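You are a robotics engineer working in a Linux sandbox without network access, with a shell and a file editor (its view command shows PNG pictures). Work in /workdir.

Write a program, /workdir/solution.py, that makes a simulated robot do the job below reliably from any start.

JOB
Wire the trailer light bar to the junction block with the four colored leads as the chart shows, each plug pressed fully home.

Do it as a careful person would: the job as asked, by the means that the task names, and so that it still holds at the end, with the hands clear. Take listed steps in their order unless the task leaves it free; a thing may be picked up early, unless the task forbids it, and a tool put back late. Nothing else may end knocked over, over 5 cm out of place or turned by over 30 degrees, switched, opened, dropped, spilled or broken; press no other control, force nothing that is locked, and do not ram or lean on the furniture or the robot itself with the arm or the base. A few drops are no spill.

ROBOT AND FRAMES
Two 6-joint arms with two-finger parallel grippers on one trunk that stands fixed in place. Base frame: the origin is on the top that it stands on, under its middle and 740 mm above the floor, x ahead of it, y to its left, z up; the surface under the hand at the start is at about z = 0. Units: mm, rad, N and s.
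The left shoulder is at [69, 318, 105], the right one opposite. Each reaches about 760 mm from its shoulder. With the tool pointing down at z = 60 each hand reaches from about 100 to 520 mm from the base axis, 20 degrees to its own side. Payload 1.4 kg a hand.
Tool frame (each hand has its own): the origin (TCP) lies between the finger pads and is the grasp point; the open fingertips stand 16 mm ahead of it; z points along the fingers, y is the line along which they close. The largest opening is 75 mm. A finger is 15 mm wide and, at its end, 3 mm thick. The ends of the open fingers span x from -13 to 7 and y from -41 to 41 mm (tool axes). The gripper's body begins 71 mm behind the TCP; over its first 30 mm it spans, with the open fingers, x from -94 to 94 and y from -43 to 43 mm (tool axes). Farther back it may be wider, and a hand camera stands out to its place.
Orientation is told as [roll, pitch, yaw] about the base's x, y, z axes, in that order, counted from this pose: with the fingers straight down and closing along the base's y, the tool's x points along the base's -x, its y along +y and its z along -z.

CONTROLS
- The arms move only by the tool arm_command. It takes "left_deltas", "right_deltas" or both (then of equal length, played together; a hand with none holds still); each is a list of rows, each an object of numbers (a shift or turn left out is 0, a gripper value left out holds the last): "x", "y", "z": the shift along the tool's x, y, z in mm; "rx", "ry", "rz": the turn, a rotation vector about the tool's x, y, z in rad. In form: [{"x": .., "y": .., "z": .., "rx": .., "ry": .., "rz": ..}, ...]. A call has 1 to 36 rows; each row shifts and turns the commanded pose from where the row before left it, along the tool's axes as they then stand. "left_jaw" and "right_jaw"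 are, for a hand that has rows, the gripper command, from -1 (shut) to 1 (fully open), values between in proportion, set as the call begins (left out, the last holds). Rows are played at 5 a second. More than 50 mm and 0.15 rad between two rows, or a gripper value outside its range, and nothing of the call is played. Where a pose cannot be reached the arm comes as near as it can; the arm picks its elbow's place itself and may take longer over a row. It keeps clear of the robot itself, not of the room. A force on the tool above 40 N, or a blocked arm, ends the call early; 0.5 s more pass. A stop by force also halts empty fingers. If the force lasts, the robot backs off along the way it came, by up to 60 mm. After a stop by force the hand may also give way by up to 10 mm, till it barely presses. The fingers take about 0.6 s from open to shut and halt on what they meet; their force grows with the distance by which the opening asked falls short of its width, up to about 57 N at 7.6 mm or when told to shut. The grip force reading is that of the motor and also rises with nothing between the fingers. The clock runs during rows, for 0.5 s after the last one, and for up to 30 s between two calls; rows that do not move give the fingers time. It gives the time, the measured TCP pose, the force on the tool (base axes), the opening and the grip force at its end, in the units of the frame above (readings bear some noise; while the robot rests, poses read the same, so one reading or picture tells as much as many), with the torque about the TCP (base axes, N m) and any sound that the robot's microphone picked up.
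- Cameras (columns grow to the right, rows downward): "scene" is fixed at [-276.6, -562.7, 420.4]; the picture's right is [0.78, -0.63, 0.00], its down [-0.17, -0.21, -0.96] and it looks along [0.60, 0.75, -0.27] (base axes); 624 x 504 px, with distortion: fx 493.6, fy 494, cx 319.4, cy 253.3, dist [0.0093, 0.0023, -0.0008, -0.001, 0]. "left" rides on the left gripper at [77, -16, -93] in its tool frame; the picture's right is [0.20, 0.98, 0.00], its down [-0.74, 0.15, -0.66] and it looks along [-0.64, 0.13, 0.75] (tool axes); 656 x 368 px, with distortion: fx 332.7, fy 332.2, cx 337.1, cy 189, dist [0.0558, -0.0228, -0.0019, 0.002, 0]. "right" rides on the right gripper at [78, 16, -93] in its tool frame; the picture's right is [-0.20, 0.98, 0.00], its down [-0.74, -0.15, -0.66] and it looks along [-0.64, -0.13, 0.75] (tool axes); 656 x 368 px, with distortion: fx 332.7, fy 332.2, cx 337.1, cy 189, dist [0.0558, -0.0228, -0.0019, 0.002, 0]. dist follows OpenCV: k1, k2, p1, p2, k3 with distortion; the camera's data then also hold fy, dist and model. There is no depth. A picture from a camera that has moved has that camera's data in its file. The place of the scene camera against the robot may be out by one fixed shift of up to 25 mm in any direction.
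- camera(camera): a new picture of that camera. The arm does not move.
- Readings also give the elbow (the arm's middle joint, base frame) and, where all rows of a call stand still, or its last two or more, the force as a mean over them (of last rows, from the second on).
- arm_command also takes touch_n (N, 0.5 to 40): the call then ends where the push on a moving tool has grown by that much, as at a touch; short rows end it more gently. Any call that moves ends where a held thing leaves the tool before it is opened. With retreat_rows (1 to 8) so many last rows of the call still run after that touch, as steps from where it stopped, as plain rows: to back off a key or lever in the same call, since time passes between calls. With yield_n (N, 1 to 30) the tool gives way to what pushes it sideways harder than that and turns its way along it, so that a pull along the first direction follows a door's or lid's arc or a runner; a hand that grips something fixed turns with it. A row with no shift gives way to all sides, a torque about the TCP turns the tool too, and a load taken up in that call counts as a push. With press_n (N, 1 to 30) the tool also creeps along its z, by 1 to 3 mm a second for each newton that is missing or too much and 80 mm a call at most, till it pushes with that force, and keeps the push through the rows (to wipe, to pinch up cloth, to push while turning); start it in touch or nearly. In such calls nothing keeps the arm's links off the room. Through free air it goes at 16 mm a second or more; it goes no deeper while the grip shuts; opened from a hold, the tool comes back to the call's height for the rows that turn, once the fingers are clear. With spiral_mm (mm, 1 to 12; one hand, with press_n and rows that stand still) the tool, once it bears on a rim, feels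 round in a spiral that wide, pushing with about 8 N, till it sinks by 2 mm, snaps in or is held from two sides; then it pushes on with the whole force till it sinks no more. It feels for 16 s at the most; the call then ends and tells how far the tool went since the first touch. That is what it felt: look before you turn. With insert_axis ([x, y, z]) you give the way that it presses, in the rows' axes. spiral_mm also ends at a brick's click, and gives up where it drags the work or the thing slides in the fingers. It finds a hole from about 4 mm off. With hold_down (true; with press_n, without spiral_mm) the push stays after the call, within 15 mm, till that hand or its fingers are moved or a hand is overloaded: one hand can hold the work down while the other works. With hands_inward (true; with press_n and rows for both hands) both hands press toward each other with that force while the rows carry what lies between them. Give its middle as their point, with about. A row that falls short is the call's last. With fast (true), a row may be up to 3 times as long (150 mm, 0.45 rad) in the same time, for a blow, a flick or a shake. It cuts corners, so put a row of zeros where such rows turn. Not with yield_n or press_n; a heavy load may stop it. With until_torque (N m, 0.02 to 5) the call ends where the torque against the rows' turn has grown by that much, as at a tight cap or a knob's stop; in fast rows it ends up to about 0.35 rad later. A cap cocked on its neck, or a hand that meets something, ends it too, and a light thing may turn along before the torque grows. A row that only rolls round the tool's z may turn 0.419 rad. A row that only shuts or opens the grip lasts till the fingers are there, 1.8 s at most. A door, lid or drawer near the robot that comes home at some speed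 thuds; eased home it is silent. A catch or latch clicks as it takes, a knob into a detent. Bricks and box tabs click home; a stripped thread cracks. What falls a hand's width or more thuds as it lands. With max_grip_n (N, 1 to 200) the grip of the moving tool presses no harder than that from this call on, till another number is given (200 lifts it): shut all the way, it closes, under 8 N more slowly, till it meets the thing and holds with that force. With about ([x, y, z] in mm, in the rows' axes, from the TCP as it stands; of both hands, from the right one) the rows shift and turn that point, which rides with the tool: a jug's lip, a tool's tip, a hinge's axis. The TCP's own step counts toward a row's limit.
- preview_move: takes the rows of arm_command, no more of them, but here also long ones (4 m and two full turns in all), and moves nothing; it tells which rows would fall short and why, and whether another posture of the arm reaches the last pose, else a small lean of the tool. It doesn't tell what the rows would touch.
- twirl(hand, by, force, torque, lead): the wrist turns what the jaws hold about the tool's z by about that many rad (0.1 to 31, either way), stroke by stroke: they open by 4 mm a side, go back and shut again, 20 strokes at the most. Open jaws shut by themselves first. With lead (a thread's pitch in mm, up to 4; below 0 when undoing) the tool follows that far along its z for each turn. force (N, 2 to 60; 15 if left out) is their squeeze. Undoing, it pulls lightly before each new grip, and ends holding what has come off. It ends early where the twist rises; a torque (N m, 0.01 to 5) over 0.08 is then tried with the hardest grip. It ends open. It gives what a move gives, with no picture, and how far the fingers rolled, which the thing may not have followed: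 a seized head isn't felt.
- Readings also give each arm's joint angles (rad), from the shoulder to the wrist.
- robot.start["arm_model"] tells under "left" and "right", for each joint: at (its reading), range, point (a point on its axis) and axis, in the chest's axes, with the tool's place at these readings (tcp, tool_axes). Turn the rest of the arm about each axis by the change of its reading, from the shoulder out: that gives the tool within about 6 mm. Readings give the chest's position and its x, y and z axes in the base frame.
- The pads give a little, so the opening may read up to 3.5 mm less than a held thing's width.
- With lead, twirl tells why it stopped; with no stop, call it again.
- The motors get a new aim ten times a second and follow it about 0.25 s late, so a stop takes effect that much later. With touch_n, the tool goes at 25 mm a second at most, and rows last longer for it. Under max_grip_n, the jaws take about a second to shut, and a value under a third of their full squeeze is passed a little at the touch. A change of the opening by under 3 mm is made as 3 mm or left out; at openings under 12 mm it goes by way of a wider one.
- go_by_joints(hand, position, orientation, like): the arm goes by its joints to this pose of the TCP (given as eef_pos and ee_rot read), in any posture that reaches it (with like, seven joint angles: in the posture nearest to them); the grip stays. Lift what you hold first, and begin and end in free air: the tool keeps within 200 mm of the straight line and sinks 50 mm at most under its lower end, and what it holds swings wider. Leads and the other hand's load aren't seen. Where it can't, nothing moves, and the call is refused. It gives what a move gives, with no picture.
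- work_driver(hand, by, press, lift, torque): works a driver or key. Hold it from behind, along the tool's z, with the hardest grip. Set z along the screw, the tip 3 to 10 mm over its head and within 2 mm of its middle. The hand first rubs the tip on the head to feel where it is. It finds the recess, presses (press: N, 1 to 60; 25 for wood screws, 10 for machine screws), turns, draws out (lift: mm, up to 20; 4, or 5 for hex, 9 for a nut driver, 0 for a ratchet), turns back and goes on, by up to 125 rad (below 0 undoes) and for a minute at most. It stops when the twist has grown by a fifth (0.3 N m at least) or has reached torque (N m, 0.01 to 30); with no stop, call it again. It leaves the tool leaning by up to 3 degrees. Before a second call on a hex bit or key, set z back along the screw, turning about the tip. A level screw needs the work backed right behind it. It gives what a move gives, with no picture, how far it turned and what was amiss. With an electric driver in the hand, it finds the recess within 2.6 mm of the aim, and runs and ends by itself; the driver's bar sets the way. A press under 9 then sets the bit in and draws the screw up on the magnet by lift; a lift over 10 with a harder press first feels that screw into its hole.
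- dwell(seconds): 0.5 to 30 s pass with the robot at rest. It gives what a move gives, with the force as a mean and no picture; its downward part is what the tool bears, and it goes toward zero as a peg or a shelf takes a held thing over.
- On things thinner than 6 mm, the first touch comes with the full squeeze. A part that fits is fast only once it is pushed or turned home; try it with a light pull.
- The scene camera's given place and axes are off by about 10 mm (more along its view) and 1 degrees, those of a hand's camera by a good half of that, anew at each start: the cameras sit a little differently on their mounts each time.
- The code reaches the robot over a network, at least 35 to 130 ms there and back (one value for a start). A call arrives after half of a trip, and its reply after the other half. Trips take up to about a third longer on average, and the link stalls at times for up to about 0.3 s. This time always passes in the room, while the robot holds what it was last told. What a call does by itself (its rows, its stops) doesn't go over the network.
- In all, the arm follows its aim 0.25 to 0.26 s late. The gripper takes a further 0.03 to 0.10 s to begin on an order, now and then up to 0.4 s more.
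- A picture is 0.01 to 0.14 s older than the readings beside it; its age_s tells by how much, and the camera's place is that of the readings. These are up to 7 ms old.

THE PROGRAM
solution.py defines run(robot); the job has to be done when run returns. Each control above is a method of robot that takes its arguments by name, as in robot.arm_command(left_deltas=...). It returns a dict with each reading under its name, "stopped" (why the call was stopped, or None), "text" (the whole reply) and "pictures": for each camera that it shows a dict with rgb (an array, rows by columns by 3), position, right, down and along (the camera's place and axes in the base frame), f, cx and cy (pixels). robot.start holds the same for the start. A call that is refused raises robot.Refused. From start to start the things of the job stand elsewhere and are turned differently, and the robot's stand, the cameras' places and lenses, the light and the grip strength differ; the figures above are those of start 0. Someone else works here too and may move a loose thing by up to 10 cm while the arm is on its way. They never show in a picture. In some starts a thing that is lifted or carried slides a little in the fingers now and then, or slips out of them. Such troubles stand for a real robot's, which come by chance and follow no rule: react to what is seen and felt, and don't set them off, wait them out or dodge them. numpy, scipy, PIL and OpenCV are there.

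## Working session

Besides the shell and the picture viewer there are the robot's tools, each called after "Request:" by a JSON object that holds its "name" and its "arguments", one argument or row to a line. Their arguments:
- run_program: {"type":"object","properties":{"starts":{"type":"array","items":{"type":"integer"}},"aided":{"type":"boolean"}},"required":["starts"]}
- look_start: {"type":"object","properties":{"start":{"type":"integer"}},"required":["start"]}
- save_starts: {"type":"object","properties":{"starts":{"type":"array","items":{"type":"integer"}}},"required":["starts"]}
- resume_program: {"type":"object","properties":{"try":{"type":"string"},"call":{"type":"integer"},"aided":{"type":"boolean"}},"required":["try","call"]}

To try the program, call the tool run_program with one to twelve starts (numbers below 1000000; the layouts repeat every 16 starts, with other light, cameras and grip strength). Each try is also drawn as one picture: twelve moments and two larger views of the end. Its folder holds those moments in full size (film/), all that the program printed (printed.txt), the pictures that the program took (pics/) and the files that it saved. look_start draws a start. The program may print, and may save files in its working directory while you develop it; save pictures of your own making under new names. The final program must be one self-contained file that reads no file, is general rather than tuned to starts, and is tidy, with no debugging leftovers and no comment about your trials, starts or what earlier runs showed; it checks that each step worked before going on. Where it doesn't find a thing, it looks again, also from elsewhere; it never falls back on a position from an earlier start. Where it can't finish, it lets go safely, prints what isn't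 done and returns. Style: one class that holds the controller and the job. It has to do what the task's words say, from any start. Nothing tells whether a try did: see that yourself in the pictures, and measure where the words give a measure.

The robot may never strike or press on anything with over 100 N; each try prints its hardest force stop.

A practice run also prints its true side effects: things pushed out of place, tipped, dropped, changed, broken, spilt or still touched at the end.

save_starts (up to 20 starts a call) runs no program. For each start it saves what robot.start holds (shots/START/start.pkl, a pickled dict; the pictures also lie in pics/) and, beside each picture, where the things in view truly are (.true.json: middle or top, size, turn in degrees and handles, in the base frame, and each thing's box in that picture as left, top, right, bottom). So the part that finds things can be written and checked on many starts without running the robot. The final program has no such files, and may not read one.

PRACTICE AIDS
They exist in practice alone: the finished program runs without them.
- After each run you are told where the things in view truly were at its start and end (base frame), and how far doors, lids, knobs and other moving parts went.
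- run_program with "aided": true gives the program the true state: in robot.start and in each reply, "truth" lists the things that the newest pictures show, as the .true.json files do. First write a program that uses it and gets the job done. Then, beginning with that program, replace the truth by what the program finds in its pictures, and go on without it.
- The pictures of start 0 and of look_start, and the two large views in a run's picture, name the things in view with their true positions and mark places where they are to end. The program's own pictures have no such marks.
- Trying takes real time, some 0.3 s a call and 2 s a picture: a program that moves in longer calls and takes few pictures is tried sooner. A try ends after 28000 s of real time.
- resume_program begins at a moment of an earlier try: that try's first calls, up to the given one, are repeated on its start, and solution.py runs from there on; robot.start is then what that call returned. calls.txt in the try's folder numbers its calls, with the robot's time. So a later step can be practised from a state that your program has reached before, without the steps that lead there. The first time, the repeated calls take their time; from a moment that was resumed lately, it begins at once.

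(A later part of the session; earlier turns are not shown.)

```bash
cd /workdir && cat parts/c_vision.py
```

```text
    # ---------------------------------------------------------------- camera

    def look(self):
        picture = self.robot.camera(camera="left")["pictures"]["left"]
        return {"rgb": picture["rgb"].astype(np.float32), "q": self.reading(), "opening": self.opening()}

    def camera(self, view):
        position, axes = forward(view["q"] + self.offset)
        return position + axes @ self.mount[0], axes @ self.mount[1]

    def project(self, points, camera):
        p = (points - camera[0]) @ camera[1]
        depth = np.maximum(p[..., 2], 1.0)
        x, y = np.clip(p[..., 0] / depth, -1.6, 1.6), np.clip(p[..., 1] / depth, -1.6, 1.6)
        k1, k2, p1, p2 = self.distortion[:4]
        r = np.minimum(x * x + y * y, 2.0)
        gain = 1 + r * (k1 + r * k2)
        bent = np.stack([x * gain + 2 * p1 * x * y + p2 * (r + 2 * x * x),
                         y * gain + 2 * p2 * x * y + p1 * (r + 2 * y * y)], -1)
        return bent * np.diag(self.lens)[:2] + self.lens[:2, 2]

    def rays(self, pixels):
        flat = cv2.undistortPoints(np.array(pixels, float).reshape(-1, 1, 2), self.lens, self.distortion)[:, 0]
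        return np.column_stack([flat, np.ones(len(flat))])

    @staticmethod
    def cast(rays, camera, height):
        """Where rays of the camera meet the level plane at height."""
        d = np.einsum("...ij,...j->...i", camera[1], rays)
        return camera[0] + d * ((height - camera[0][..., 2:]) / d[..., 2:])

    def in_picture(self, pixels, border=2):
        return ((pixels > border) & (pixels < np.array(self.size) - 1 - border)).all(-1)

    def top_view(self, image, camera, height, low, high):
        """The picture laid on a level plane at 1 mm a pixel, rows along x, and where it is valid."""
        x, y = np.mgrid[low[0]:high[0], low[1]:high[1]]
        points = np.stack([x, y, np.full(x.shape, height)], -1)
        pixels = self.project(points, camera).astype(np.float32)
        valid = self.in_picture(pixels) & (unit(points - camera[0])[..., 2] < -0.33)
        return cv2.remap(image, pixels, None, cv2.INTER_LINEAR, borderMode=cv2.BORDER_REPLICATE), valid

    # ----------------------------------------------------------- calibration

    @staticmethod
    def yellowness(rgb):
        return np.maximum(np.minimum(rgb[..., 0], 1.15 * rgb[..., 1]) - rgb[..., 2], 0)

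    def trace_ring(self, yellow, camera, centre, least=0.7):
        """The middle of a socket's yellow ring and the rays to its rim, or None."""
        spokes = heading(np.arange(32) * np.pi / 16)
        radii = RING_RADIUS + np.arange(-3, 3.01, 0.2)
        for _ in range(3):
            pixels = self.project(centre + spokes[:, None] * radii[:, None], camera)
            profile = sample(yellow, pixels)
            drop = np.maximum(profile[:, :-2] - profile[:, 2:], 0) ** 3
            reach = (drop * radii[1:-1]).sum(1) / (drop.sum(1) + 1e-6)
            inner, outer = profile[:, :5].mean(1), profile[:, -5:].mean(1)
            clear = self.in_picture(pixels).all(1) & (inner - outer > 12) & (outer < 0.5 * inner)
            design = np.column_stack([spokes[:, :2], np.ones(32)])
            for limit in (1.2, 0.7, 0.45):
                if clear.mean() < least:
                    return None
                weights = design[clear].T @ design[clear] + np.diag([0, 0, 4])
                fit = np.linalg.solve(weights, design[clear].T @ (reach[clear] - RING_RADIUS))
                clear &= abs(design @ fit + RING_RADIUS - reach) < limit
            rim = centre + spokes[clear] * reach[clear, None]
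            centre = centre + [fit[0], fit[1], 0]
        if clear.mean() < least or abs(fit[2]) > 1.3:
            return None
        return centre, unit((rim - camera[0]) @ camera[1])

    def find_rings(self, view):
        camera, yellow = self.camera(view), self.yellowness(view["rgb"])
        low = np.array([100, -100])
        top, valid = self.top_view(yellow, camera, SOCKET_Z, low, (560, 650))
        radius = np.hypot(*np.mgrid[-13:14, -13:14])
        template = np.clip(np.minimum(radius - 4.0, RING_RADIUS - radius) + 0.5, 0, 1).astype(np.float32)
        score = cv2.matchTemplate(top, template, cv2.TM_CCOEFF_NORMED) * valid[13:-13, 13:-13]
        peaks = np.argwhere((score > 0.6) & (score == cv2.dilate(score, np.ones((15, 15)))))
        rings = [self.trace_ring(yellow, camera, np.array([*(low + 13 + p), SOCKET_Z])) for p in peaks[:60]]
        return [ring for ring in rings if ring is not None]

    def name_rings(self, rings):
        """Tells which socket each ring is; finds the fixture from their pattern if it is still unknown."""
        names = list(SOCKETS)
        pattern = np.array([complex(*SOCKETS[name]) for name in names])
        seen = np.array([complex(*centre[:2]) for centre, _ in rings])
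        if self.fixture is None:
            guesses = [(seen[i] - pattern[k] * spin, spin)
                       for i in range(len(seen)) for j in range(i) for k in range(8) for m in range(8) if k != m
                       for spin in [(seen[i] - seen[j]) / (pattern[k] - pattern[m])]
                       if abs(abs(spin) - 1) < 0.12 and spin.real > 0.5]
        else:
            origin, spin = complex(*self.fixture[0][:2]), complex(*self.fixture[1][:2, 0])
            guesses = [(s - p * spin, spin) for s in seen for p in pattern if abs(s - p * spin - origin) < 20]
        best = (0, {}, None)
        for origin, spin in guesses:
            gaps = abs(seen[:, None] - origin - pattern * spin)
            score = np.maximum(1 - (gaps.min(0) / 9) ** 2, 0).sum()
            if score > best[0]:
                found = {names[k]: rings[gaps[:, k].argmin()][1] for k in np.flatnonzero(gaps.min(0) < 9)}
                best = (score, found, (np.array([origin.real, origin.imag, 0]), turn(np.angle(spin) * UP)))
        if self.fixture is None:
            if len(best[1]) < 5:
                return {}
            self.fixture = best[2]
        return best[1]

    def adjust(self):
        """Fits the joints' zeros, the camera's mount and the fixture's place to all sightings."""
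        count = len(self.sightings)
        rims = [(i, SOCKETS[name], rays) for i, (_, rings) in enumerate(self.sightings) for name, rays in rings.items()]
        index = np.concatenate([[i] * len(rays) for i, _, rays in rims])
        places = np.concatenate([[(*place, SOCKET_Z)] * len(rays) for _, place, rays in rims])
        rays = np.concatenate([rays for _, _, rays in rims])
        angles = np.array([q for q, _ in self.sightings])

        def unpack(x):
            return ((self.nominal_mount[0] + x[6:9], self.nominal_mount[1] @ turn(x[9:12])),
                    (x[12:15], turn(x[15] * UP)))

        def errors(x):
            mount, fixture = unpack(x)
            position, axes = forward(angles + x[:6] + x[17:].reshape(-1, 6))
            camera = (position + axes @ mount[0])[index], (axes @ mount[1])[index]
            centres = places @ fixture[1].T + fixture[0]
            miss = np.linalg.norm(self.cast(rays, camera, centres[:, 2:]) - centres, axis=1) - RING_RADIUS - x[16]
            tips = [(unit((tip - mount[0]) @ mount[1]) - ray) / 0.002 for tip, ray in self.tips]
            return np.concatenate([miss * 500 / np.linalg.norm(centres - camera[0], axis=1), *tips])

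        spread = np.r_[0.003, 0.008, 0.008, 0.05, 0.02, 0.05, [5] * 3, [0.008] * 3, 1e3, 1e3, 4, 1, 0.2, [0.003] * (6 * count)]
        x = np.r_[self.offset, self.mount[0] - self.nominal_mount[0], turn_between(self.nominal_mount[1], self.mount[1]),
                  self.fixture[0], turn_between(np.eye(3), self.fixture[1])[2], 0, np.zeros(6 * count)]
        for step in range(7):
            e = errors(x)
            jacobian = np.zeros((len(e), len(x)))
            for k in range(17):
                jacobian[:, k] = (errors(x + 1e-6 * (np.arange(len(x)) == k)) - e) / 1e-6
            for i in range(count):
                rows = np.flatnonzero(index == i)
                jacobian[rows, 17 + 6 * i:23 + 6 * i] = jacobian[rows, :6]
            weighted = jacobian.T / (1 + (e / (2 + 30 * 0.3 ** step)) ** 2)
            x -= np.linalg.solve(weighted @ jacobian + np.diag(spread ** -2), weighted @ e + x / spread ** 2)
        self.offset = x[:6]
        self.mount, self.fixture = unpack(x)

    def learn(self, view):
        rings = self.name_rings(self.find_rings(view))
        if len(rings) >= 2:
            self.sightings.append((view["q"], rings))
            self.adjust()
        return rings

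    def find_fingertips(self, views):
        """Sights the fingertips: they are what stays dark in all of the views."""
        red = np.mean([view["rgb"][..., 0] for view in views], 0)
        half = np.mean([view["opening"] for view in views]) / 2
        tips = []
        for side in (-1, 1):
            tip = FINGERTIP * [1, side, 1] + [0, side * half - 0.5, 0]
            steps = np.arange(-12, 12, 0.25)
            pixels = self.project(tip, self.mount) + np.stack(np.meshgrid(steps, steps), -1)
            patch = sample(red, pixels)
            dark, light = np.percentile(patch[-16:], 15), np.median(patch[:32, 24:72])
            labels = cv2.connectedComponents((patch < 0.55 * dark + 0.45 * light).astype(np.uint8))[1]
            rows, columns = np.nonzero(labels == labels[-1, patch[-1].argmin()])
            end = columns[rows < rows.min() + 8]
            if light > 1.3 * dark and rows.min() > 8 and np.ptp(end) < 45:
                tips.append((tip, unit(self.rays(pixels[rows.min(), int(round(end.mean()))])[0])))
        return tips
```

```bash
cd /workdir && cat parts/d_plugs.py
```

```text
    # ---------------------------------------------------------- seeing plugs

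    def learn_bench(self, views):
        """The bench's colour, against which the leads' colours are judged."""
        points = self.from_fixture([[u, v, 0] for u in range(-140, -60, 8) for v in range(-280, 280, 8)])
        colours = []
        for view in views:
            pixels = self.project(points, self.camera(view))
            u, v = pixels[self.in_picture(pixels)].astype(int).T
            colours.append(view["rgb"][v, u][self.finger_mask(view)[v, u] == 0])
        self.bench = np.median(np.log(np.vstack(colours) + 1), 0)

    def tints(self, view):
        """How much redder, warmer and lighter than the bench each pixel is."""
        logs = np.log(cv2.GaussianBlur(view["rgb"], (0, 0), 0.8) + 1) - self.bench
        return logs[..., 0] - logs[..., 1], logs[..., 1] - logs[..., 2], logs[..., 1]

    def likeness(self, view, colour):
        """How much each pixel looks like a lead of that colour, from 0 to 1."""
        red, warm, light = self.tints(view)
        if colour == "green":
            like = ramp(red + 0.3 * np.maximum(warm - 0.3, 0), -0.22, -0.45) * ramp(warm - red, 0.15, 0.35)
        elif colour == "yellow":
            like = ramp(warm - 0.7 * red, 0.12, 0.4) * ramp(red, -0.45, -0.32) * ramp(red, 0.25, 0.12)
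        elif colour == "brown":
            like = ramp(red - 0.35 * warm + 0.05 * light, 0.04, 0.11) * ramp(red, 0.55, 0.4) * ramp(warm, 0.35, 0.2)
        else:
            like = (ramp(red + warm, -0.1, -0.26) * ramp(red, -0.4, -0.3) * ramp(warm, 0.1, 0)
                    * ramp(light, -0.35, 0.05))
        return like.astype(np.float32)

    def finger_mask(self, view, margin=2):
        mask = np.zeros(self.size[::-1], np.uint8)
        for side in (-1, 1):
            sections = (FINGER_SECTIONS + [0, view["opening"] / 2, 0]) * [1, side, 1]
            for pair in zip(sections, sections[1:]):
                corners = self.project(np.vstack(pair), self.mount)
                cv2.fillConvexPoly(mask, cv2.convexHull(np.round(corners).astype(np.int32)), 1)
        mask[-30:, self.size[0] // 4:] = 1
        return cv2.dilate(mask, np.ones((2 * margin + 1,) * 2))

    def solid_mask(self, view, boxes):
        """The pixels that boxes of the fixture's frame cover."""
        mask, camera = np.zeros(self.size[::-1], np.uint8), self.camera(view)
        for u0, u1, v0, v1, top in boxes:
            cuts = np.linspace(v0, v1, int((v1 - v0) / 60) + 2)
            for ends in zip(cuts, cuts[1:]):
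                corners = self.from_fixture([[u, v, z] for u in (u0, u1) for v in ends for z in (9, top)])
                if (unit(corners - camera[0]) @ camera[1][:, 2]).min() > 0.25:
                    pixels = np.round(self.project(corners, camera)).astype(np.int32)
                    cv2.fillConvexPoly(mask, cv2.convexHull(pixels), 1)
        return mask

    def hiding_mask(self, view, raised):
        """The pixels in which no loose plug is sought, be it on the bench or raised on the fixture."""
        seated = [(u - 10, u + 10, v - 10, v + 10, SOCKET_Z + 40) for u, v in map(SOCKETS.get, self.seated)]
        solids = SOLIDS[-3:] if raised else SOLIDS[SOLIDS[:, 4] > 8] + [-1, 1, -1, 1, 1]
        return self.finger_mask(view) | self.solid_mask(view, seated + list(solids))

    def clear_of_arm(self, view, points, margin=0):
        """Tells whether the camera sees points past the robot's own upper arm."""
        shoulder, elbow = linkage(view["q"])[2:4]
        rays = np.linspace(self.camera(view)[0], points, 40)
        return segment_distance(rays, shoulder - 30 * UP, elbow).min(0) > 42 + margin

    def shows(self, view, points):
        """Tells at which points a view would show a plug well."""
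        camera = self.camera(view)
        pixels = self.project(points, camera)
        masks = [sample(cv2.dilate(self.hiding_mask(view, raised), np.ones((11, 11))), pixels) for raised in (0, 1)]
        return (self.in_picture(pixels, 20) & (np.where(points[:, 2] > 25, masks[1], masks[0]) == 0)
                & (unit(points - camera[0])[:, 2] < -0.7) & self.clear_of_arm(view, points, 10))

    def surface(self, points):
        """The height of the bench or the fixture under points."""
        local = self.to_fixture(points)
        u, v = local[..., 0], local[..., 1]
        height = np.zeros(u.shape)
        for u0, u1, v0, v1, top in SOLIDS:
            height = np.maximum(height, top * ((u > u0) & (u < u1) & (v > v0) & (v < v1)))
        return height + self.fixture[0][2]

    def fit_plug(self, like, hidden, camera, pose_of, spread, widths=(2.0, 0.8)):
        """Fits a plug's outline to a likeness picture; pose_of turns the unknowns into its pose.

        Gives the unknowns and the overlap of outline and picture, from 0 to 1.
        """
        def outline(x, pixels):
            centre, axes = pose_of(x)
            return [hull_distance(self.project(centre + part @ axes.T, camera), pixels) for part in PLUG]

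        def errors(x):
            drawn = ramp(np.min(outline(x[:-1], pixels)[:3], 0) - x[-1], width * scale, -width * scale)
            return drawn - seen

        spread = np.append(spread, 0.35)
        x = np.zeros(len(spread))
        for width in widths:
            centre, axes = pose_of(x[:-1])
            scale = self.lens[0, 0] / max((centre - camera[0]) @ camera[1][:, 2], 60)
            corners = self.project(centre + np.vstack(PLUG) @ axes.T, camera)
            low = np.maximum(corners.min(0) - 6 * scale, 0).astype(int)
            high = np.minimum(corners.max(0) + 6 * scale, self.size).astype(int)
            stride = max(1, int(width * scale / 1.5))
            pixels = np.mgrid[low[0]:max(high[0], low[0]):stride, low[1]:max(high[1], low[1]):stride].reshape(2, -1).T
            parts = outline(x[:-1], pixels)
            near = (np.min(parts[:3], 0) < (3 + width) * scale) & (parts[3] > 0.5 * scale)
            pixels = pixels[near & (hidden[pixels[:, 1], pixels[:, 0]] == 0)]
            if len(pixels) * stride ** 2 < 250 * scale ** 2:
                return x[:-1], 0.0
            seen = like[pixels[:, 1], pixels[:, 0]]
            for _ in range(5):
                e = errors(x)
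                jacobian = np.stack([(errors(x + 0.01 * step) - e) / 0.01 for step in np.diag(spread)], 1)
                gain = 2.0 * stride ** 2
                step = np.linalg.solve(gain * jacobian.T @ jacobian + np.eye(len(x)), gain * jacobian.T @ e + x / spread)
                x = np.clip(x - spread * np.clip(step, -0.7, 0.7), -2.5 * spread, 2.5 * spread)
        drawn = errors(x) + seen
        return x[:-1], np.minimum(drawn, seen).sum() / (np.maximum(drawn, seen).sum() + 1e-6)

    @staticmethod
    def lying(direction, pitch=0.0):
        """The axes of a plug that lies with its pin toward direction."""
        return hand_frame(direction, np.pi / 2 - pitch)

    def find_plugs(self, view, colour, near=None, raised=False):
        """The plugs of a colour that lie on the bench, or on the fixture, as (overlap, middle, pin's direction)."""
        camera, like, hidden = self.camera(view), self.likeness(view, colour), self.hiding_mask(view, raised)
        x, y = np.mgrid[20:470:2, -250:780:2] if near is None else np.mgrid[-40:41:2, -40:41:2] + near[:2, None, None]
        points = np.stack([x, y, np.zeros(x.shape)], -1)
        points[..., 2] = self.surface(points) + 7
        pixels = self.project(points, camera)
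        valid = self.in_picture(pixels) & (unit(points - camera[0])[..., 2] < -0.55) & (np.hypot(x, y) > 60)
        valid &= (points[..., 2] > self.fixture[0][2] + 25) == raised
        if colour == "white":
            valid &= self.to_fixture(points)[..., 0] < BAR_FRONT - 4
        top = sample(cv2.GaussianBlur(like * (1 - hidden), (0, 0), 1), pixels) * valid
        core = cv2.GaussianBlur(top, (0, 0), 2.0)
        score = core - cv2.GaussianBlur(top, (0, 0), 8.0)
        peaks = np.argwhere((core > 0.55) & (score > 0.25) & (score == cv2.dilate(score, np.ones((9, 9)))))

        def attempt(middle, direction):
            fit, overlap = self.fit_plug(like, hidden, camera, lambda x: (middle + x[:3], self.lying(direction + x[3], x[4])),
                                         [8, 8, 0.5, 0.4, 0.03], (3.0, 1.8, 0.8))
            return overlap, middle + fit[:3], direction + fit[3]

        found = []
        for i, j in sorted(peaks, key=lambda p: -score[tuple(p)])[:8]:
            start = points[i, j]
            offsets = points[..., :2] - start[:2]
            weight = top * np.exp(-(offsets ** 2).sum(-1) / 500)
            axis = np.angle((weight * (offsets @ [1, 1j]) ** 2).sum()) / 2
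            best = max((attempt(start, axis + swing) for swing in (0, np.pi)), key=lambda t: t[0])
            if 0.4 < best[0] < 0.8:
                best = max([best] + [attempt(start, axis + swing) for swing in (0.9, 2.2, -0.9, -2.2)], key=lambda t: t[0])
            if best[0] > 0.5:
                best = max(best, attempt(best[1], best[2] + np.pi), key=lambda t: t[0])
            found.append(best)
        plugs = []
        for plug in sorted(found, key=lambda t: -t[0]):
            shown = self.project(plug[1] + np.outer([-12, 0, 12], heading(plug[2])), camera)
            whole = self.in_picture(shown).all() and not sample(hidden, shown).any() and self.clear_of_arm(view, plug[1])
            if whole and plug[0] > 0.66 and all(np.linalg.norm(plug[1] - other[1]) > 12 for other in plugs):
                plugs.append(plug)
        return plugs

    @staticmethod
    def outline(ball, axes, eye):
        """Points on the edges of plugs, given by the middle of the pin's round end, and the edges' normals."""
        ball, (front, side, axis) = ball[:, None], np.moveaxis(axes[:, None], -1, 0)
        sight = unit(ball - eye)
        across = unit(np.cross(side, sight))
        upper = 7 * front * np.sign((sight * axis).sum(-1, keepdims=True))
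        far = np.sign((sight * side).sum(-1, keepdims=True))
        nose, rear = ball - (BALL - SHOULDER_Z) * axis, ball - (BALL + SHOULDER_Z) * axis
        arc = np.linspace(-1.35, 1.35, 7)[:, None]
        outward = np.cos(arc) * across + np.sin(arc) * side
        edges = [(ball + PIN_RADIUS * outward, outward),
                 (nose + upper + np.c_[[-5, -4, -3, 3, 4, 5]] * side, across),
                 (rear - upper + np.c_[[-5.5, -5, 5, 5.5]] * side, across),
                 (rear + upper + np.c_[[-4.5, -2, 2, 4.5]] * side, across)]
        for sign in (-1, 1):
            edges.append((rear - np.c_[[5.5, 7.5, 9.3]] * axis + sign * np.c_[[3.4, 3.05, 2.7]] * side, side))
            edges.append((nose - np.c_[[1.5, 3.5, 5.5]] * axis + sign * (7 * side + 5 * far * front), side))
        return (np.concatenate([points for points, _ in edges], 1),
                np.concatenate([np.broadcast_to(normals, points.shape) for points, normals in edges], 1))

    def match_edges(self, view, camera, pose_of, guess, spread):
        """Fits a plug's edges to a picture; gives the unknowns and the edges' strength, from 0 to 1."""
        image = np.log(cv2.GaussianBlur(view["rgb"], (0, 0), 0.7) + 12)

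        def strength(x):
            points, normals = self.outline(*pose_of(x), camera[0])
            reach = np.linalg.norm(points - camera[0], axis=-1, keepdims=True) / 300 * normals
            inner, outer = (cv2.remap(image, self.project(points + step, camera).astype(np.float32), None,
                                      cv2.INTER_LINEAR, borderMode=cv2.BORDER_REPLICATE) for step in (-reach, reach))
            contrast = np.linalg.norm(inner - outer, axis=-1)
            return (contrast / (contrast + 0.3)).mean(1)

        x = guess + 1.3 * np.multiply(spread, self.random.normal(size=(12000, len(guess))))
        for shrink in (0.3, 0.12, 0.05, 0):
            merit = 130 * strength(x) - (((x - guess) / spread) ** 2).sum(1)
            x = np.repeat(x[np.argsort(-merit)[:40]], 60, 0)
            x += shrink * np.multiply(spread, self.random.normal(size=x.shape))
        return x[0], strength(x[:1])[0]

    def confirm(self, view, middle, direction, spread=3.0):
        """A lying plug's middle and direction from its edges, and their strength."""
        def pose_of(x):
            return np.c_[x[:, :2], np.full(len(x), middle[2])] + BALL * heading(x[:, 2]), self.lying(x[:, 2])

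        fit, strength = self.match_edges(view, self.camera(view), pose_of, np.r_[middle[:2], direction], [spread, spread, 0.08])
        return np.r_[fit[:2], middle[2]], fit[2], strength

    @staticmethod
    def held(hold):
        """The pin's round end and the plug's axes in the tool frame.

        A hold is x, y and z of that end, and the plug's angle from the fingers toward the camera.
        """
        return hold[..., :3], turn(hold[..., 3:] * [0, 1, 0])

    def has_colour(self, view, hold, colour):
        """Tells whether the held plug is of that colour, allowing for glints and the fingers' shade."""
        ball, axes = self.held(hold)
        y, z = grid([-3, 0, 3], [0, 4, 8, 11])
        pixels = self.project(ball + np.c_[np.full(len(y), 7), y, z - BALL] @ axes.T, self.mount)
        tint = [np.median(sample(plane, pixels)) for plane in self.tints(view)[:2]]
        misses = {name: np.hypot(*np.subtract(tint, TINTS[name])) for name in CHART}
        return misses[colour] < 2 * min(misses.values()) + 0.06

    def see_hold(self, view, guess, spread):
        return self.match_edges(view, self.mount, self.held, guess, spread)
```

```bash
cd /workdir && cat parts/e_job.py parts/z_tail.py; cat stub.py; cat dev.py
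```

```text
    # ------------------------------------------------------- finding the work

    def view_of(self, target, distance, jaw=None, **options):
        self.travel(self.vantage(np.asarray(target, float), distance, **options), jaw=jaw)
        return self.look()

    def survey(self):
        """Finds the fixture and calibrates arm and camera on the sockets' rings."""
        views = []
        for x, y, azimuth in ((320, 250, -120), (320, 250, 120), (350, 100, 150), (350, 400, -150), (250, 250, 180)):
            views.append(self.view_of((x, y, 20), 330, jaw=75, azimuth=np.radians(azimuth)))
            if self.learn(views[-1]):
                break
        else:
            raise Trouble("the block and the bar were not found")
        for u, v, distance, azimuth, tilt in ((70, 70, 280, -90, 35), (0, 0, 200, -120, -10), (158, 0, 230, 180, -15),
                                              (0, 0, 200, 120, -10), (70, -70, 280, 90, 35), (60, 0, 330, 120, 30)):
            views.append(self.view_of(self.from_fixture([u, v, 30]), distance, azimuth=np.radians(azimuth),
                                      tilt=np.radians(tilt), height=100))
            self.learn(views[-1])
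        self.tips = self.find_fingertips(views)
        self.adjust()
        self.learn_bench(views)
        for view in views:
            self.note_plugs(view)

    def note_plugs(self, view, near=None):
        """Remembers the loose plugs that a view shows, and gives them by colour."""
        found = {}
        for colour, names in CHART.items():
            count = sum(name not in self.seated for name in names)
            plugs = self.find_plugs(view, colour, near) if count else []
            found[colour] = [plug[1:] for plug in plugs if self.tries_at(plug[1]) < 5][:count]
            older = [old for old in self.loose[colour]
                     if all(np.linalg.norm(old[0] - new[0]) > 12 for new in found[colour])]
            self.loose[colour] = (found[colour] + older)[:count]
        return found

    def search(self, colour):
        """Yields the loose plugs of a colour, view by view: first those on the bench, then those on the fixture.

        Each view is aimed where a plug is likeliest to lie, given what the views before it have shown.
        """
        u, v = grid(np.arange(-240, 181, 15), np.arange(-480, 481, 15))
        spots = self.from_fixture(np.c_[u, v, np.zeros(len(u))])
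        spots[:, 2] = self.surface(spots) + 7
        known = [middle for middle, _ in self.loose[colour]]
        odds = np.exp(-(u / 170) ** 2 - (v / 350) ** 2) * np.where(spots[:, 2] > 25, 0.3, 1)
        for middle in known:
            odds *= 1 + 30 * np.exp(-((spots - middle) ** 2).sum(1) / 90 ** 2)
        for name in CHART[colour]:
            if name in self.seated:
                odds *= np.linalg.norm(spots - self.socket(name), axis=1) < LEAD_LENGTH
        odds *= box_distance(spots - SHOULDER * [1, 1, 0], np.array([-34, -103, -50]), np.array([34, 103, 99])) > 7
        for step in 8 * heading(np.arange(8) * np.pi / 4):
            odds *= abs(self.surface(spots + step) + 7 - spots[:, 2]) < 10
        for name in self.seated:
            odds *= np.linalg.norm(spots - self.socket(name), axis=1) > 25
        nearness = np.exp(-((u[:, None] - u) ** 2 + (v[:, None] - v) ** 2) / 50 ** 2)
        views = []
        for count in range(16):
            k = (odds * (nearness @ odds)).argmax()
            odds *= 1 - 0.7 * nearness[k] ** 3
            try:
                views.append(self.view_of(np.mean(known, 0) if known and not count else spots[k], 290, jaw=OPEN, height=150))
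            except Trouble:
                continue
            yield self.note_plugs(views[-1])[colour]
            odds[self.shows(views[-1], spots)] *= 0.08
        for view in views:
            plugs = [plug[1:] for plug in self.find_plugs(view, colour, raised=True) if plug[0] > 0.72]
            yield [plug for plug in plugs if self.tries_at(plug[0]) < 2 and self.confirm(view, *plug)[2] > 0.43]

    def tries_at(self, middle, way=None):
        return sum(way in (None, other) and np.linalg.norm(spot - middle) < 15 for spot, other in self.tried)

    def other_plugs(self, points, middle):
        """How far points are from the known loose plugs, apart from the one at middle."""
        gaps = [segment_distance(points, other - 20 * heading(direction), other + 20 * heading(direction)) - 7
                for plugs in self.loose.values() for other, direction in plugs if np.linalg.norm(other - middle) > 12]
        return np.min(gaps + [np.full(points.shape[:-1], 999.0)], 0)

    # ----------------------------------------------------------- taking a plug

    def off_walls(self, middle):
        """A plug that seems to reach into a wall is tilted by its lead, and lies farther out."""
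        local = self.to_fixture(middle)
        for box in SOLIDS[SOLIDS[:, 4] > local[2] + 10]:
            away = local[:2] - np.clip(local[:2], box[[0, 2]], box[[1, 3]])
            local[:2] += away * max(8.5 / (np.linalg.norm(away) + 1e-6) - 1, 0)
        return self.from_fixture(local)

    def plan_grasp(self, middle, direction, way):
        """The best pose in which to take a lying plug in that way, or None."""
        middle, jaw = self.off_walls(middle), way.jaw
        swings, backs, tilts, leans, shifts = grid([0, 0.2, -0.2, 0.4, -0.4], *way[3:])
        axes = hand_frame(direction + way.quarter * np.pi / 2 + swings, tilts, leans)
        place = middle + np.outer(shifts, heading(direction + np.pi / 2)) - np.outer(backs, heading(direction))
        corners = np.array([[x, y * (jaw / 2 - 4), 16] for x in (6, -7) for y in (-1, 1)]) - PINCH
        place[:, 2] = middle[2] - (2 if way.quarter % 2 else 7) - (axes @ corners.T)[:, 2].min(1)
        doubt = self.tries_at(middle, way)
        cost = way.cost + (2 * (0.5 - tilts) if way == BY_BODY else abs(tilts)) + doubt * (2.5 + 3 * abs(tilts))
        cost += 2 * abs(swings) + 2 * abs(leans) + 0.08 * abs(shifts) + 0.03 * (backs - way.backs[0])
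        good = np.ones(len(cost), bool)
        for rise in (50, 20, 2):
            q = inverse(place + rise * UP - axes @ PINCH, axes)
            good[good] = self.feasible(q[good], jaw, room=0.5, body=4, margin=0.03)
        if not good.any():
            return None
        centres, radii = self.spheres(*forward(q[good]), jaw)
        gaps = self.room_gaps(q[good], jaw) + 99 * (middle[2] > 20) * (radii <= 3.5)
        gaps = np.minimum(gaps, self.other_plugs(centres, middle) - radii)
        cost = cost[good] + 6 * ramp(gaps / (2.5 + 0.3 * radii), 1, -0.4).max(1)
        cost += 5 * ramp(self.body_clearance(q[good], jaw), 14, 4) ** 2
        k = np.flatnonzero(good)[cost.argmin()]
        return SimpleNamespace(cost=cost.min(), middle=middle, direction=direction, way=way,
                               place=place[k], axes=axes[k], tilt=tilts[k])

    def best_grasp(self, middle, direction, favoured=None):
        grasps = [self.plan_grasp(middle, direction, way) for way in WAYS]
        return min(filter(None, grasps), key=lambda grasp: grasp.cost - (grasp.way == favoured), default=None)

    def choose(self, colour):
        """The grasp to make next. Of two plugs, the one farther out goes first, as it would be pushed farther still."""
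        for plugs in self.search(colour):
            grasps = list(filter(None, (self.best_grasp(*plug) for plug in plugs)))
            if grasps:
                return min(grasps, key=lambda grasp: grasp.cost - 0.04 * abs(self.to_fixture(grasp.middle)[0] + 20))
        return None

    def approach(self, colour, grasp):
        """Comes down over a lying plug, looking at it twice on the way; gives the grasp as it then stands."""
        for rise in (50, 22):
            turning = np.linalg.norm(turn_between(self.pose()[1], grasp.axes)) > 0.6
            self.travel(inverse(grasp.place + rise * UP - grasp.axes @ PINCH, grasp.axes),
                        TRANSIT if rise == 50 or turning else 0, grasp.way.jaw)
            view, middle, direction = self.look(), grasp.middle, grasp.direction
            raised = middle[2] > 20
            if rise == 50 and not raised:
                self.note_plugs(view, middle)
            plugs = self.find_plugs(view, colour, near=middle, raised=raised)
            plugs = [(place, way) for overlap, place, way in plugs if np.linalg.norm(place - middle) < 20
                     and (overlap > 0.8 or abs(wrap(way - direction)) < 0.5)]
            if plugs:
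                middle, direction = min(plugs, key=lambda plug: np.linalg.norm(plug[0] - grasp.middle))
            else:
                *seen, strength = self.confirm(view, middle, direction)
                if strength > (0.43 if raised else 0.33):
                    middle, direction = seen
                elif rise == 50 and not self.tries_at(middle):
                    raise Trouble(f"the {colour} plug is not where it was")
            grasp = (self.best_grasp if rise == 50 else self.plan_grasp)(middle, direction, grasp.way)
            if grasp is None:
                raise Trouble(f"the {colour} plug is out of reach")
        return grasp

    def close_on(self, grasp):
        """Shuts the fingers on a plug. One that its twisted lead holds on edge is taken higher and pressed flat."""
        floor, axes = self.where(PINCH) + 5 * grasp.tilt * heading(grasp.direction), grasp.axes
        self.grip(0, force=14, pause=5)
        for lift in (5.3, 6.5):
            if self.holding() and self.opening() > FLAT:
                self.grip(OPEN, pause=1)
                self.follow(inverse(floor + np.outer([6, 12, 12, 9, lift + 1.5, lift], UP) - axes @ PINCH, axes))
                self.grip(0, force=12, pause=5)
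                self.push(floor, axes, PINCH, 15)
                self.grip(0, force=1)
                self.unload()
                self.grip(0, force=14)

    def pick(self, colour, grasp):
        """Takes a lying plug and lifts it backward, so that a lead that lies across it slides off."""
        try:
            grasp = self.approach(colour, grasp)
        finally:
            self.tried.append((grasp.middle, grasp.way))
        place, axes, self.way, by_ends = grasp.place, grasp.axes, grasp.way, grasp.way.quarter % 2
        self.follow(self.line(place + 15 * UP, axes, PINCH))
        self.follow(self.line(place - (0.5 if by_ends else 2.5) * UP, axes, PINCH, step=6), free=False)
        if self.where(PINCH)[2] > place[2] + 4 and not by_ends:
            self.push(place, axes, PINCH, 7)
        if self.where(PINCH)[2] > place[2] + (7.5 if by_ends else 5.5):
            raise Trouble(f"the hand did not get down to the {colour} plug")
        if by_ends or self.by_cord():
            self.grip(0, force=14, pause=6)
        else:
            self.close_on(grasp)
        if not self.holding():
            raise Trouble(f"the {colour} plug was missed")
        self.loose[colour] = [plug for plug in self.loose[colour] if np.linalg.norm(plug[0] - grasp.middle) > 12]
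        centre, angle = (PINCH + (grasp.middle - place) @ axes) * [1, 0, 1], np.pi / 2 - grasp.tilt
        self.hold = np.r_[centre + BALL * np.array([np.sin(angle), 0, np.cos(angle)]), angle]
        backs = place + 35 * UP - np.outer([25, 12, 0], heading(grasp.direction))
        free = self.feasible(inverse(backs - axes @ PINCH, axes), self.opening(), room=6, body=4, margin=0.03)
        self.follow(self.line(backs[free.argmax() if free.any() else -1], axes, PINCH, step=12))

    def by_cord(self):
        return self.way.backs[0] > SHOULDER_Z

    def holding(self):
        return (1.5 if self.by_cord() else 11) < self.opening() < 35

    def check_hold(self, colour, guess, spread, view=None):
        if not self.holding():
            raise Trouble(f"the {colour} plug slipped out")
        view = view or self.look()
        hold, strength = self.see_hold(view, guess, spread)
        if strength < 0.36 or self.opening() > FLAT + 0.4:
            raise Trouble(f"the {colour} plug does not sit well in the fingers")
        self.hold = hold
        if not self.has_colour(view, hold, colour):
            raise Trouble(f"the plug in the fingers is not {colour}")
        return hold

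    def carry(self, goal):
        """Moves a held plug: low for a short way with little turning, else above the other leads."""
        (position, axes), (end, end_axes) = self.pose(), forward(goal)
        near = np.linalg.norm((end - position)[:2]) < 130 and np.linalg.norm(turn_between(axes, end_axes)) < 0.9
        self.travel(goal, 80 if near else TRANSIT)

    def lay_down(self, colour):
        """Lays the held plug on a free part of the bench, turned so that it is easy to take."""
        ball, plug_axes = self.held(self.hold)
        pinch, twist, jaw = ball - BALL * plug_axes[:, 2], self.way.quarter * np.pi / 2, self.way.jaw
        here, side = self.where(pinch), self.pose()[1][:, 1]
        pointing = np.arctan2(side[1], side[0]) + np.pi / 2 - twist
        u, v, directions = grid(np.arange(-160, 61, 20), np.arange(-340, 341, 20), np.radians(np.arange(0, 360, 20)))
        places = self.from_fixture(np.c_[u, v, np.full(len(u), 9)])
        good = np.min([box_distance(np.c_[u, v], box[[0, 2]], box[[1, 3]]) for box in SOLIDS], 0) > 38
        good &= self.other_plugs(places, here) > 30
        for name in CHART[colour]:
            if name in self.seated:
                good &= np.linalg.norm(places - self.socket(name), axis=1) < 330
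        axes = hand_frame(directions + twist, np.clip(np.pi / 2 - self.hold[3], -0.4, 0.5))
        for frames, back in ((hand_frame(directions, 0.35), 0), (axes, 0), (axes, 40)):
            q = inverse(places + back * (0.6 * UP - heading(directions)) - frames @ pinch, frames)
            good[good] = self.feasible(q[good], jaw, room=3, body=15, margin=0.05 if frames is axes else 0.25)
        if not good.any():
            raise Trouble("there is no place to lay the plug")
        swing = wrap(directions - pointing)
        miss = places - here - (40 + 40 * abs(swing))[:, None] * heading(directions - swing / 2)
        cost = np.linalg.norm(miss, axis=1) + 30 * abs(swing)
        for spot, _ in self.tried:
            cost += 40 * ramp(np.linalg.norm(places - spot, axis=1), 60, 20)
        k = np.flatnonzero(good)[cost[good].argmin()]
        self.carry(q[k])
        self.follow(self.line(places[k] + 8 * max(0, 1 - self.hold[3]) * UP, axes[k], pinch, step=10), free=False)
        self.let_go()
        self.loose[colour].insert(0, (places[k], directions[k]))

    def let_go(self):
        self.unload()
        self.grip(max(OPEN, min(self.opening() + 12, WIDE)), pause=2)
        self.hold = None

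    # ------------------------------------------------------ standing a plug up

    def plan_pivot(self, hold):
        """A joint path to an end wall of the block and round the pin, that place, and the way the fingers push.

        The pin creeps up the wall on the way, so that its friction helps the plug to turn.
< truncated lines 263-307 >
...me, hold, avoid):
        """The tool axes that hold the plug upright over a socket, with room to press and a view of the hole."""
        hole, ball = self.socket(name), hold[:3]
        azimuths = np.radians(np.arange(0, 360, 5))
        axes = hand_frame(azimuths, -hold[3])
        good = np.ones(len(azimuths), bool)
        for rise, margin in ((40, 0.03), (18, 0.06), (-8, 0.1)):
            q = inverse(hole + rise * UP - axes @ ball, axes)
            good[good] = self.feasible(q[good], OPEN, room=2, body=10, margin=margin)
        pressed = q[good] + 34 * self.deflection(q[good], ball, -UP)
        good[good] = (self.joint_margin(pressed) > 0.02) & (self.body_clearance(pressed, 14) > 6)
        if not good.any():
            raise Trouble(f"socket {name} is out of reach")
        q, axes, azimuths = q[good], axes[good], azimuths[good]
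        cost = 0.5 * abs(q[:, 5] - self.joints()[5]) + ramp(self.room_clearance(q, OPEN), 15, 0)
        eyes = hole + 18 * UP + axes @ (self.mount[0] - ball)
        for other in self.seated:
            for z in (15, 35, 60):
                cost += 0.6 * ramp(segment_distance(self.socket(other) + z * UP, eyes, hole), 26, 12)
        for azimuth in avoid:
            cost += 1.5 * ramp(abs(wrap(azimuths - azimuth)), 0.7, 0)
        k = cost.argmin()
        avoid.append(azimuths[k])
        return axes[k]

    def probe(self, place, axes, ball, depth):
        """Lowers the pin lightly on a place of a socket; gives the height at which it comes to rest."""
        self.follow(np.vstack([self.line(place + 10 * UP, axes, ball, step=6),
                               [inverse(place + z * UP - axes @ ball, axes) for z in (8, 6)]]))
        self.follow(self.line(place - depth * UP, axes, ball, step=2.5), free=False)
        return self.where(ball)[2] - PIN_RADIUS - place[2]

    def rise(self, ball, height):
        place = self.where(ball)
        self.follow(self.line(np.r_[place[:2], height], None, ball, step=6))

    def press(self, axes, ball, hole):
        """Presses the entered plug down until it snaps, rocking it if it is stiff; tells whether it did.

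        Then the grip is eased until the fingers slide down the plug, which lets it settle squarely on its shoulder.
        """
        bottom = np.r_[self.where(ball)[:2], hole[2] - (BALL - SHOULDER_Z)]
        self.heard = ""
        for force, rock in ((21, 0), (28, 0), (34, 0), (34, 0.05), (38, 0.07)):
            for twist in rock * heading(np.arange(4 if rock else 1) * np.pi / 2):
                self.push(bottom, axes @ turn(twist), ball, force)
            if "snap" in self.heard:
                break
        if "snap" in self.heard and any(self.push(bottom, axes, ball, force) for force in (34, 31, 28)):
            level = self.where(ball)[2]
            for squeeze in (27, 22, 18, 15):
                if self.where(ball)[2] > level - 3:
                    self.grip(0, force=squeeze)
        self.unload()
        return "snap" in self.heard

    def insert(self, colour, name, hold, avoid):
        axes, hole = self.plan_insertion(name, hold, avoid), self.socket(name)
        self.travel(inverse(hole + 18 * UP - axes @ hold[:3], axes))
        view = self.look()
        ball = self.check_hold(colour, hold, [0.8, 0.3, 1.2, 0.04], view)[:3]
        ring = self.trace_ring(self.yellowness(view["rgb"]), self.camera(view), hole, least=0.45)
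        if ring is not None:
            hole = ring[0]
        ahead = unit(axes[:, 0] * [1, 1, 0])
        aside = np.cross(UP, ahead)
        height = self.probe(hole + 7 * aside, axes, ball, 2) + TOUCH_GIVE
        sight = unit(ball - self.mount[0])
        ball = ball - height * sight / (axes @ sight)[2]
        for x, y in ((0, 0), (0, 0), (2, 0), (-2, 0), (0, 2.5), (0, -2.5), (4, 0), (-4, 0)) if abs(height) < 4 else ():
            self.rise(ball, hole[2] + 9)
            if not self.holding():
                raise Trouble(f"the {colour} plug slipped out")
            if self.probe(hole + x * ahead + y * aside, axes, ball, 5.5) < -2:
                if self.press(axes, ball, hole):
                    self.grip(OPEN, pause=2)
                    self.hold, self.seated[name] = None, colour
                break
        self.rise(ball, hole[2] + 38)
        return name in self.seated

    # ----------------------------------------------------------------- the job

    def connect(self, colour, name, grasp):
        """One go at a connection. A plug that can't be taken the right way is only moved to a better place."""
        self.pick(colour, grasp)
        if self.way != BY_BODY:
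            self.lay_down(colour)
            return
        ball, plug_axes = self.held(self.check_hold(colour, self.hold + [0, 0, 1, 0], [3.5, 0.5, 1.5, 0.07]))
        if (ball - HEEL * plug_axes[:, 2])[0] < -14:
            raise Trouble(f"the {colour} plug is held too near its pin")
        if not any(self.stand_up(colour) for _ in range(2)):
            raise Trouble(f"the {colour} plug did not stand up")
        avoid = []
        if not any(self.insert(colour, name, self.hold, avoid) for _ in range(3)):
            raise Trouble(f"the {colour} plug did not go into socket {name}")

    def recover(self, colour):
        """Frees the hand after a setback, laying down what it holds."""
        try:
            if self.hold is not None and self.holding():
                self.lay_down(colour)
                return
        except Trouble:
            pass
        if self.hold is not None:
            self.loose[colour].append((self.where(PINCH) * [1, 1, 0] + 7 * UP, 0.0))
        self.let_go()

    def work(self):
        for colour, name in ORDER:
            self.tried = []
            for _ in range(8):
                grasp = name not in self.seated and self.choose(colour)
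                if not grasp:
                    break
                try:
                    self.connect(colour, name, grasp)
                except Trouble as trouble:
                    self.report(trouble)
                    self.recover(colour)

    def inspect(self):
        """Looks over all sockets; one whose whole ring shows is empty."""
        for u, v, azimuth in ((0, 0, 120), (158, 100, 130), (158, -100, -130), (0, 0, -120)):
            try:
                view = self.view_of(self.from_fixture([u, v, SOCKET_Z]), 300, jaw=75, azimuth=np.radians(azimuth),
                                    tilt=0.3, height=TRANSIT)
            except Trouble:
                continue
            yellow, camera = self.yellowness(view["rgb"]), self.camera(view)
            for name in list(self.seated):
                if self.trace_ring(yellow, camera, self.socket(name), least=0.85) is not None:
                    self.report(f"socket {name} is empty again")
                    del self.seated[name]

    def report(self, trouble):
        print(trouble)

    def run(self):
        home = self.reading()
        try:
            self.survey()
            for _ in range(3):
                self.work()
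                self.inspect()
                if len(self.seated) == len(SOCKETS):
                    break
            self.travel(home + self.offset)
        except (Trouble, self.robot.Refused) as trouble:
            self.report(trouble)
            self.let_go()
        for colour, name in ORDER:
            if name not in self.seated:
                print(f"Not done: the {colour} plug is not in socket {name}.")

def run(robot):
    Wiring(robot).run()
import sys; sys.path.insert(0,'/workdir')
from dev import *
def run(robot): main(robot)
import sys,pickle,time,traceback; sys.path.insert(0,'/workdir')
from sol import *
np.set_printoptions(precision=3, suppress=True, linewidth=220)
class Dev(Wiring):
    def __init__(s,robot):
        s.f=open('log.txt','w'); s.views=[]; s.calls=0; s.truth=[]; s.t0=time.time()
        s.snaps=[]; s.n=0
        class P:
            start=robot.start; Refused=robot.Refused
            def __getattr__(_,k):
                def f(**a):
                    s.n+=1; return getattr(robot,k)(**a)
                return f
        super().__init__(P())
    def snap(s,name,*args):
        s.snaps.append(dict(n=s.n,name=name,args=args,state=pickle.dumps({k:v for k,v in s.__dict__.items() if k not in('robot','f','views','snaps','state','t0','truth')})))
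        s.say('SNAP',len(s.snaps)-1,'call',s.n,name,[a for a in args if isinstance(a,str)])
    def stand_up(s,*a): s.snap('stand_up',*a); r=super().stand_up(*a); s.say('  GAP',0,r); return r
    def choose(s,colour):
        s.snap('connect',colour,next(n for c,n in ORDER if c==colour and n not in s.seated)); r=super().choose(colour)
        if r is None: s.say('TROUBLE none found')
        return r
    def plan_pivot(s,hold):
        r=super().plan_pivot(hold); s.say('  PIVOT',s.to_fixture(r[1]).round(),'slant',round(np.degrees(hold[3]+np.arcsin(forward(r[0][0])[1][2,0])))); return r
    def say(s,*a): print(*a,file=s.f,flush=True)
    def play(s,commands,**k):
        r=super().play(commands,**k); L=s.state; s.calls+=1
        extra=[l[:160] for l in L['text'].split('\n') if not l.startswith(('stops so far','left_','right_','chest','t:','left joints allow','right joints allow','truth'))]
        fr=sys._getframe(1); names=[]
        while fr and len(names)<2:
            if fr.f_code.co_name not in('play','follow'): names.append(fr.f_code.co_name)
            fr=fr.f_back
        s.say('   .',len(commands),'<'.join(names),'t',L['t'],'p',s.pose()[0].round(1),'lag',(1000*(s.command-s.reading())).round(0),'F',L['left_ft_force'],'o',L['left_opening'],L['left_gripper_force'],extra or '')
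        return r
    def look(s):
        cam=s.robot.camera; got={}
        class R:
            def camera(_,**k): got.update(cam(**k)); return got
        r0=s.robot; s.robot=R()
        try: v=super().look()
        finally: s.robot=r0
        s.truth=got.get('truth',[]); v['id']=len(s.views)
        s.views.append(dict(rgb=cv2.imencode('.png',v['rgb'].astype(np.uint8)[...,::-1])[1],q=v['q'],opening=v['opening'],truth=s.truth,lag=s.command-s.reading(),offset=s.offset.copy(),mount=s.mount,fixture=s.fixture,lens=s.lens.copy(),t=s.state['t'],by=sys._getframe(1).f_code.co_name,seated=dict(s.seated)))
        s.say('  LOOK',v['id'],s.views[-1]['by']); return v
    def shift(s): f=s.fixture[0]; return f-[259.5,270 if f[1]>245 else 220,0]
    def tr(s,colour): return [(np.array(t['centre'])+s.shift(),t.get('tilt')) for t in s.truth if 'plug' in t['name'] and colour in t['name']]
    def find_plugs(s,view,colour,*a,**k):
        r=super().find_plugs(view,colour,*a,**k)
        if sys._getframe(1).f_code.co_name!='note_plugs': s.say('  find',view['id'],colour,k.get('raised') or '',[(float(round(o,2)),s.to_fixture(c).round().astype(int).tolist(),round(np.degrees(d)%360)) for o,c,d in r],'truth',[(s.to_fixture(c).round().astype(int).tolist(),t) for c,t in s.tr(colour)])
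        return r
    def see_hold(s,view,guess,spread):
        h,o=super().see_hold(view,guess,spread); p,R=s.pose(); T=sorted(s.tr(''),key=lambda t:np.linalg.norm(t[0]-p)); s.views[view['id']].update(guess=guess,hold=h,spread=spread)
        ball,ax=s.held(h)
        s.say('  HOLD',view['id'],h[:3].round(1),round(np.degrees(h[3])),'edge',round(o,2),'c',(ball-BALL*ax[:,2]).round(1),'tilt',round(np.degrees(np.arccos(-(R@ax)[2,2]))),'truth',*(((R.T@(T[0][0]-p)).round(1),T[0][1]) if T else '')); return h,o
    def confirm(s,view,m,d,**k):
        r=super().confirm(view,m,d,**k); s.say('  confirm',view['id'],m.round(),r[0].round(),round(r[2],2)); return r
    def pick(s,colour,g):
        s.say('PICK',colour,s.to_fixture(g.middle).round(),round(np.degrees(g.direction)%360),'cost',round(g.cost,2),'angle',round(90-np.degrees(g.tilt)),'lean',round(np.degrees(g.axes[2,1]))); return super().pick(colour,g)
    def approach(s,colour,g):
        g=super().approach(colour,g); s.say('GRASP q',g.way.quarter+4*(g.way.backs[0]>14),'cost',round(g.cost,1),'tilt',g.tilt,'lean',round(g.axes[2,1],2),'off',(g.place-g.middle).round(1)); return g
    def insert(s,colour,name,hold,avoid):
        s.snap('insert',colour,name,hold); s.say('INSERT',colour,name); r=super().insert(colour,name,hold,avoid); s.say('DONE' if r else 'FAILED',colour,name,'az',round(np.degrees(avoid[-1])),'t',s.state['t']); return r
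    def probe(s,place,axes,ball,depth):
        h=super().probe(place,axes,ball,depth); f=unit(axes[:,0]*[1,1,0]); e=s.where(ball)-place; s.say('  PROBE h',round(h,1),'off',round(e@f,1),round(e@np.cross(UP,f),1),'F',s.state['left_ft_force'][2]); return h
    def press(s,axes,ball,hole):
        r=super().press(axes,ball,hole); s.say('  PRESS',r,s.heard,'depth',round(s.where(ball)[2]-2.5-hole[2],1)); return r
    def trace_ring(s,y,c,centre,least=0.7):
        r=super().trace_ring(y,c,centre,least)
        if least<0.7: s.say('  RING',None if r is None else ((r[0]-centre).round(1),len(r[1])))
        return r
    def lay_down(s,colour):
        s.snap('lay_down',colour); super().lay_down(colour); m,d=s.loose[colour][0]; s.say('LAID',colour,s.to_fixture(m).round(),round(np.degrees(d)))
    def inspect(s):
        s.snap('inspect'); n=len(s.views); super().inspect(); T={}
        for v in s.views[n:]:
            for t in v['truth']:
                if 'plug' in t['name']:
                    c=s.to_fixture(np.array(t['centre'])+s.shift()); k=min(SOCKETS,key=lambda k:np.hypot(*(c[:2]-SOCKETS[k])))
                    if np.hypot(*(c[:2]-SOCKETS[k]))<6 and c[2]<62: T[k]=(t['name'][0],t['centre'][2],t.get('tilt'))
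        s.say('RESULT',len(s.seated),len(T),' '.join(f'{k}:{c}{z:.0f}/{t}' for k,(c,z,t) in sorted(T.items())),'t',s.state['t'])
    def close_on(s,axes):
        n=s.n; super().close_on(axes)
        if s.n>n+1: s.say('SQUARED',s.n-n,s.opening())
    def report(s,t): s.say('TROUBLE',t)
    def save(s):
        st={k:v for k,v in s.robot.start.items() if k!='pictures'}; st['pictures']={'left':s.robot.start['pictures']['left']}
        pickle.dump(dict(start=st,views=s.views,snaps=s.snaps),open('views.pkl','wb')); s.say('real time',round(time.time()-s.t0),'calls',s.calls,'band',s.band*1000)
class Fake:
    def __init__(s,start): s.start=start
def offline(run,cls=Wiring):
    d=pickle.load(open(run+'/views.pkl','rb')); w=cls(Fake(d['start']))
    for v in d['views']: v['rgb']=cv2.imdecode(v['rgb'],1)[...,::-1].astype(np.float32)
    return w,d['views']

def main(robot,cls=Dev):
    w=cls(robot)
    try: w.run()
    except Exception: w.say(traceback.format_exc())
    w.save()

def resume(robot,run,k,then,cls=Dev):
    d=pickle.load(open('/workdir/runs/'+run+'/views.pkl','rb')); sn=d['snaps'][k]
    now=robot.start
    class R:
        start=d['start']; Refused=robot.Refused
        def __getattr__(_,k): return getattr(robot,k)
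    w=cls(R()); w.__dict__.update(pickle.loads(sn['state'])); w.state=now
    try: then(w,*sn['args'])
    except Exception: w.say(traceback.format_exc())
    w.save()
```

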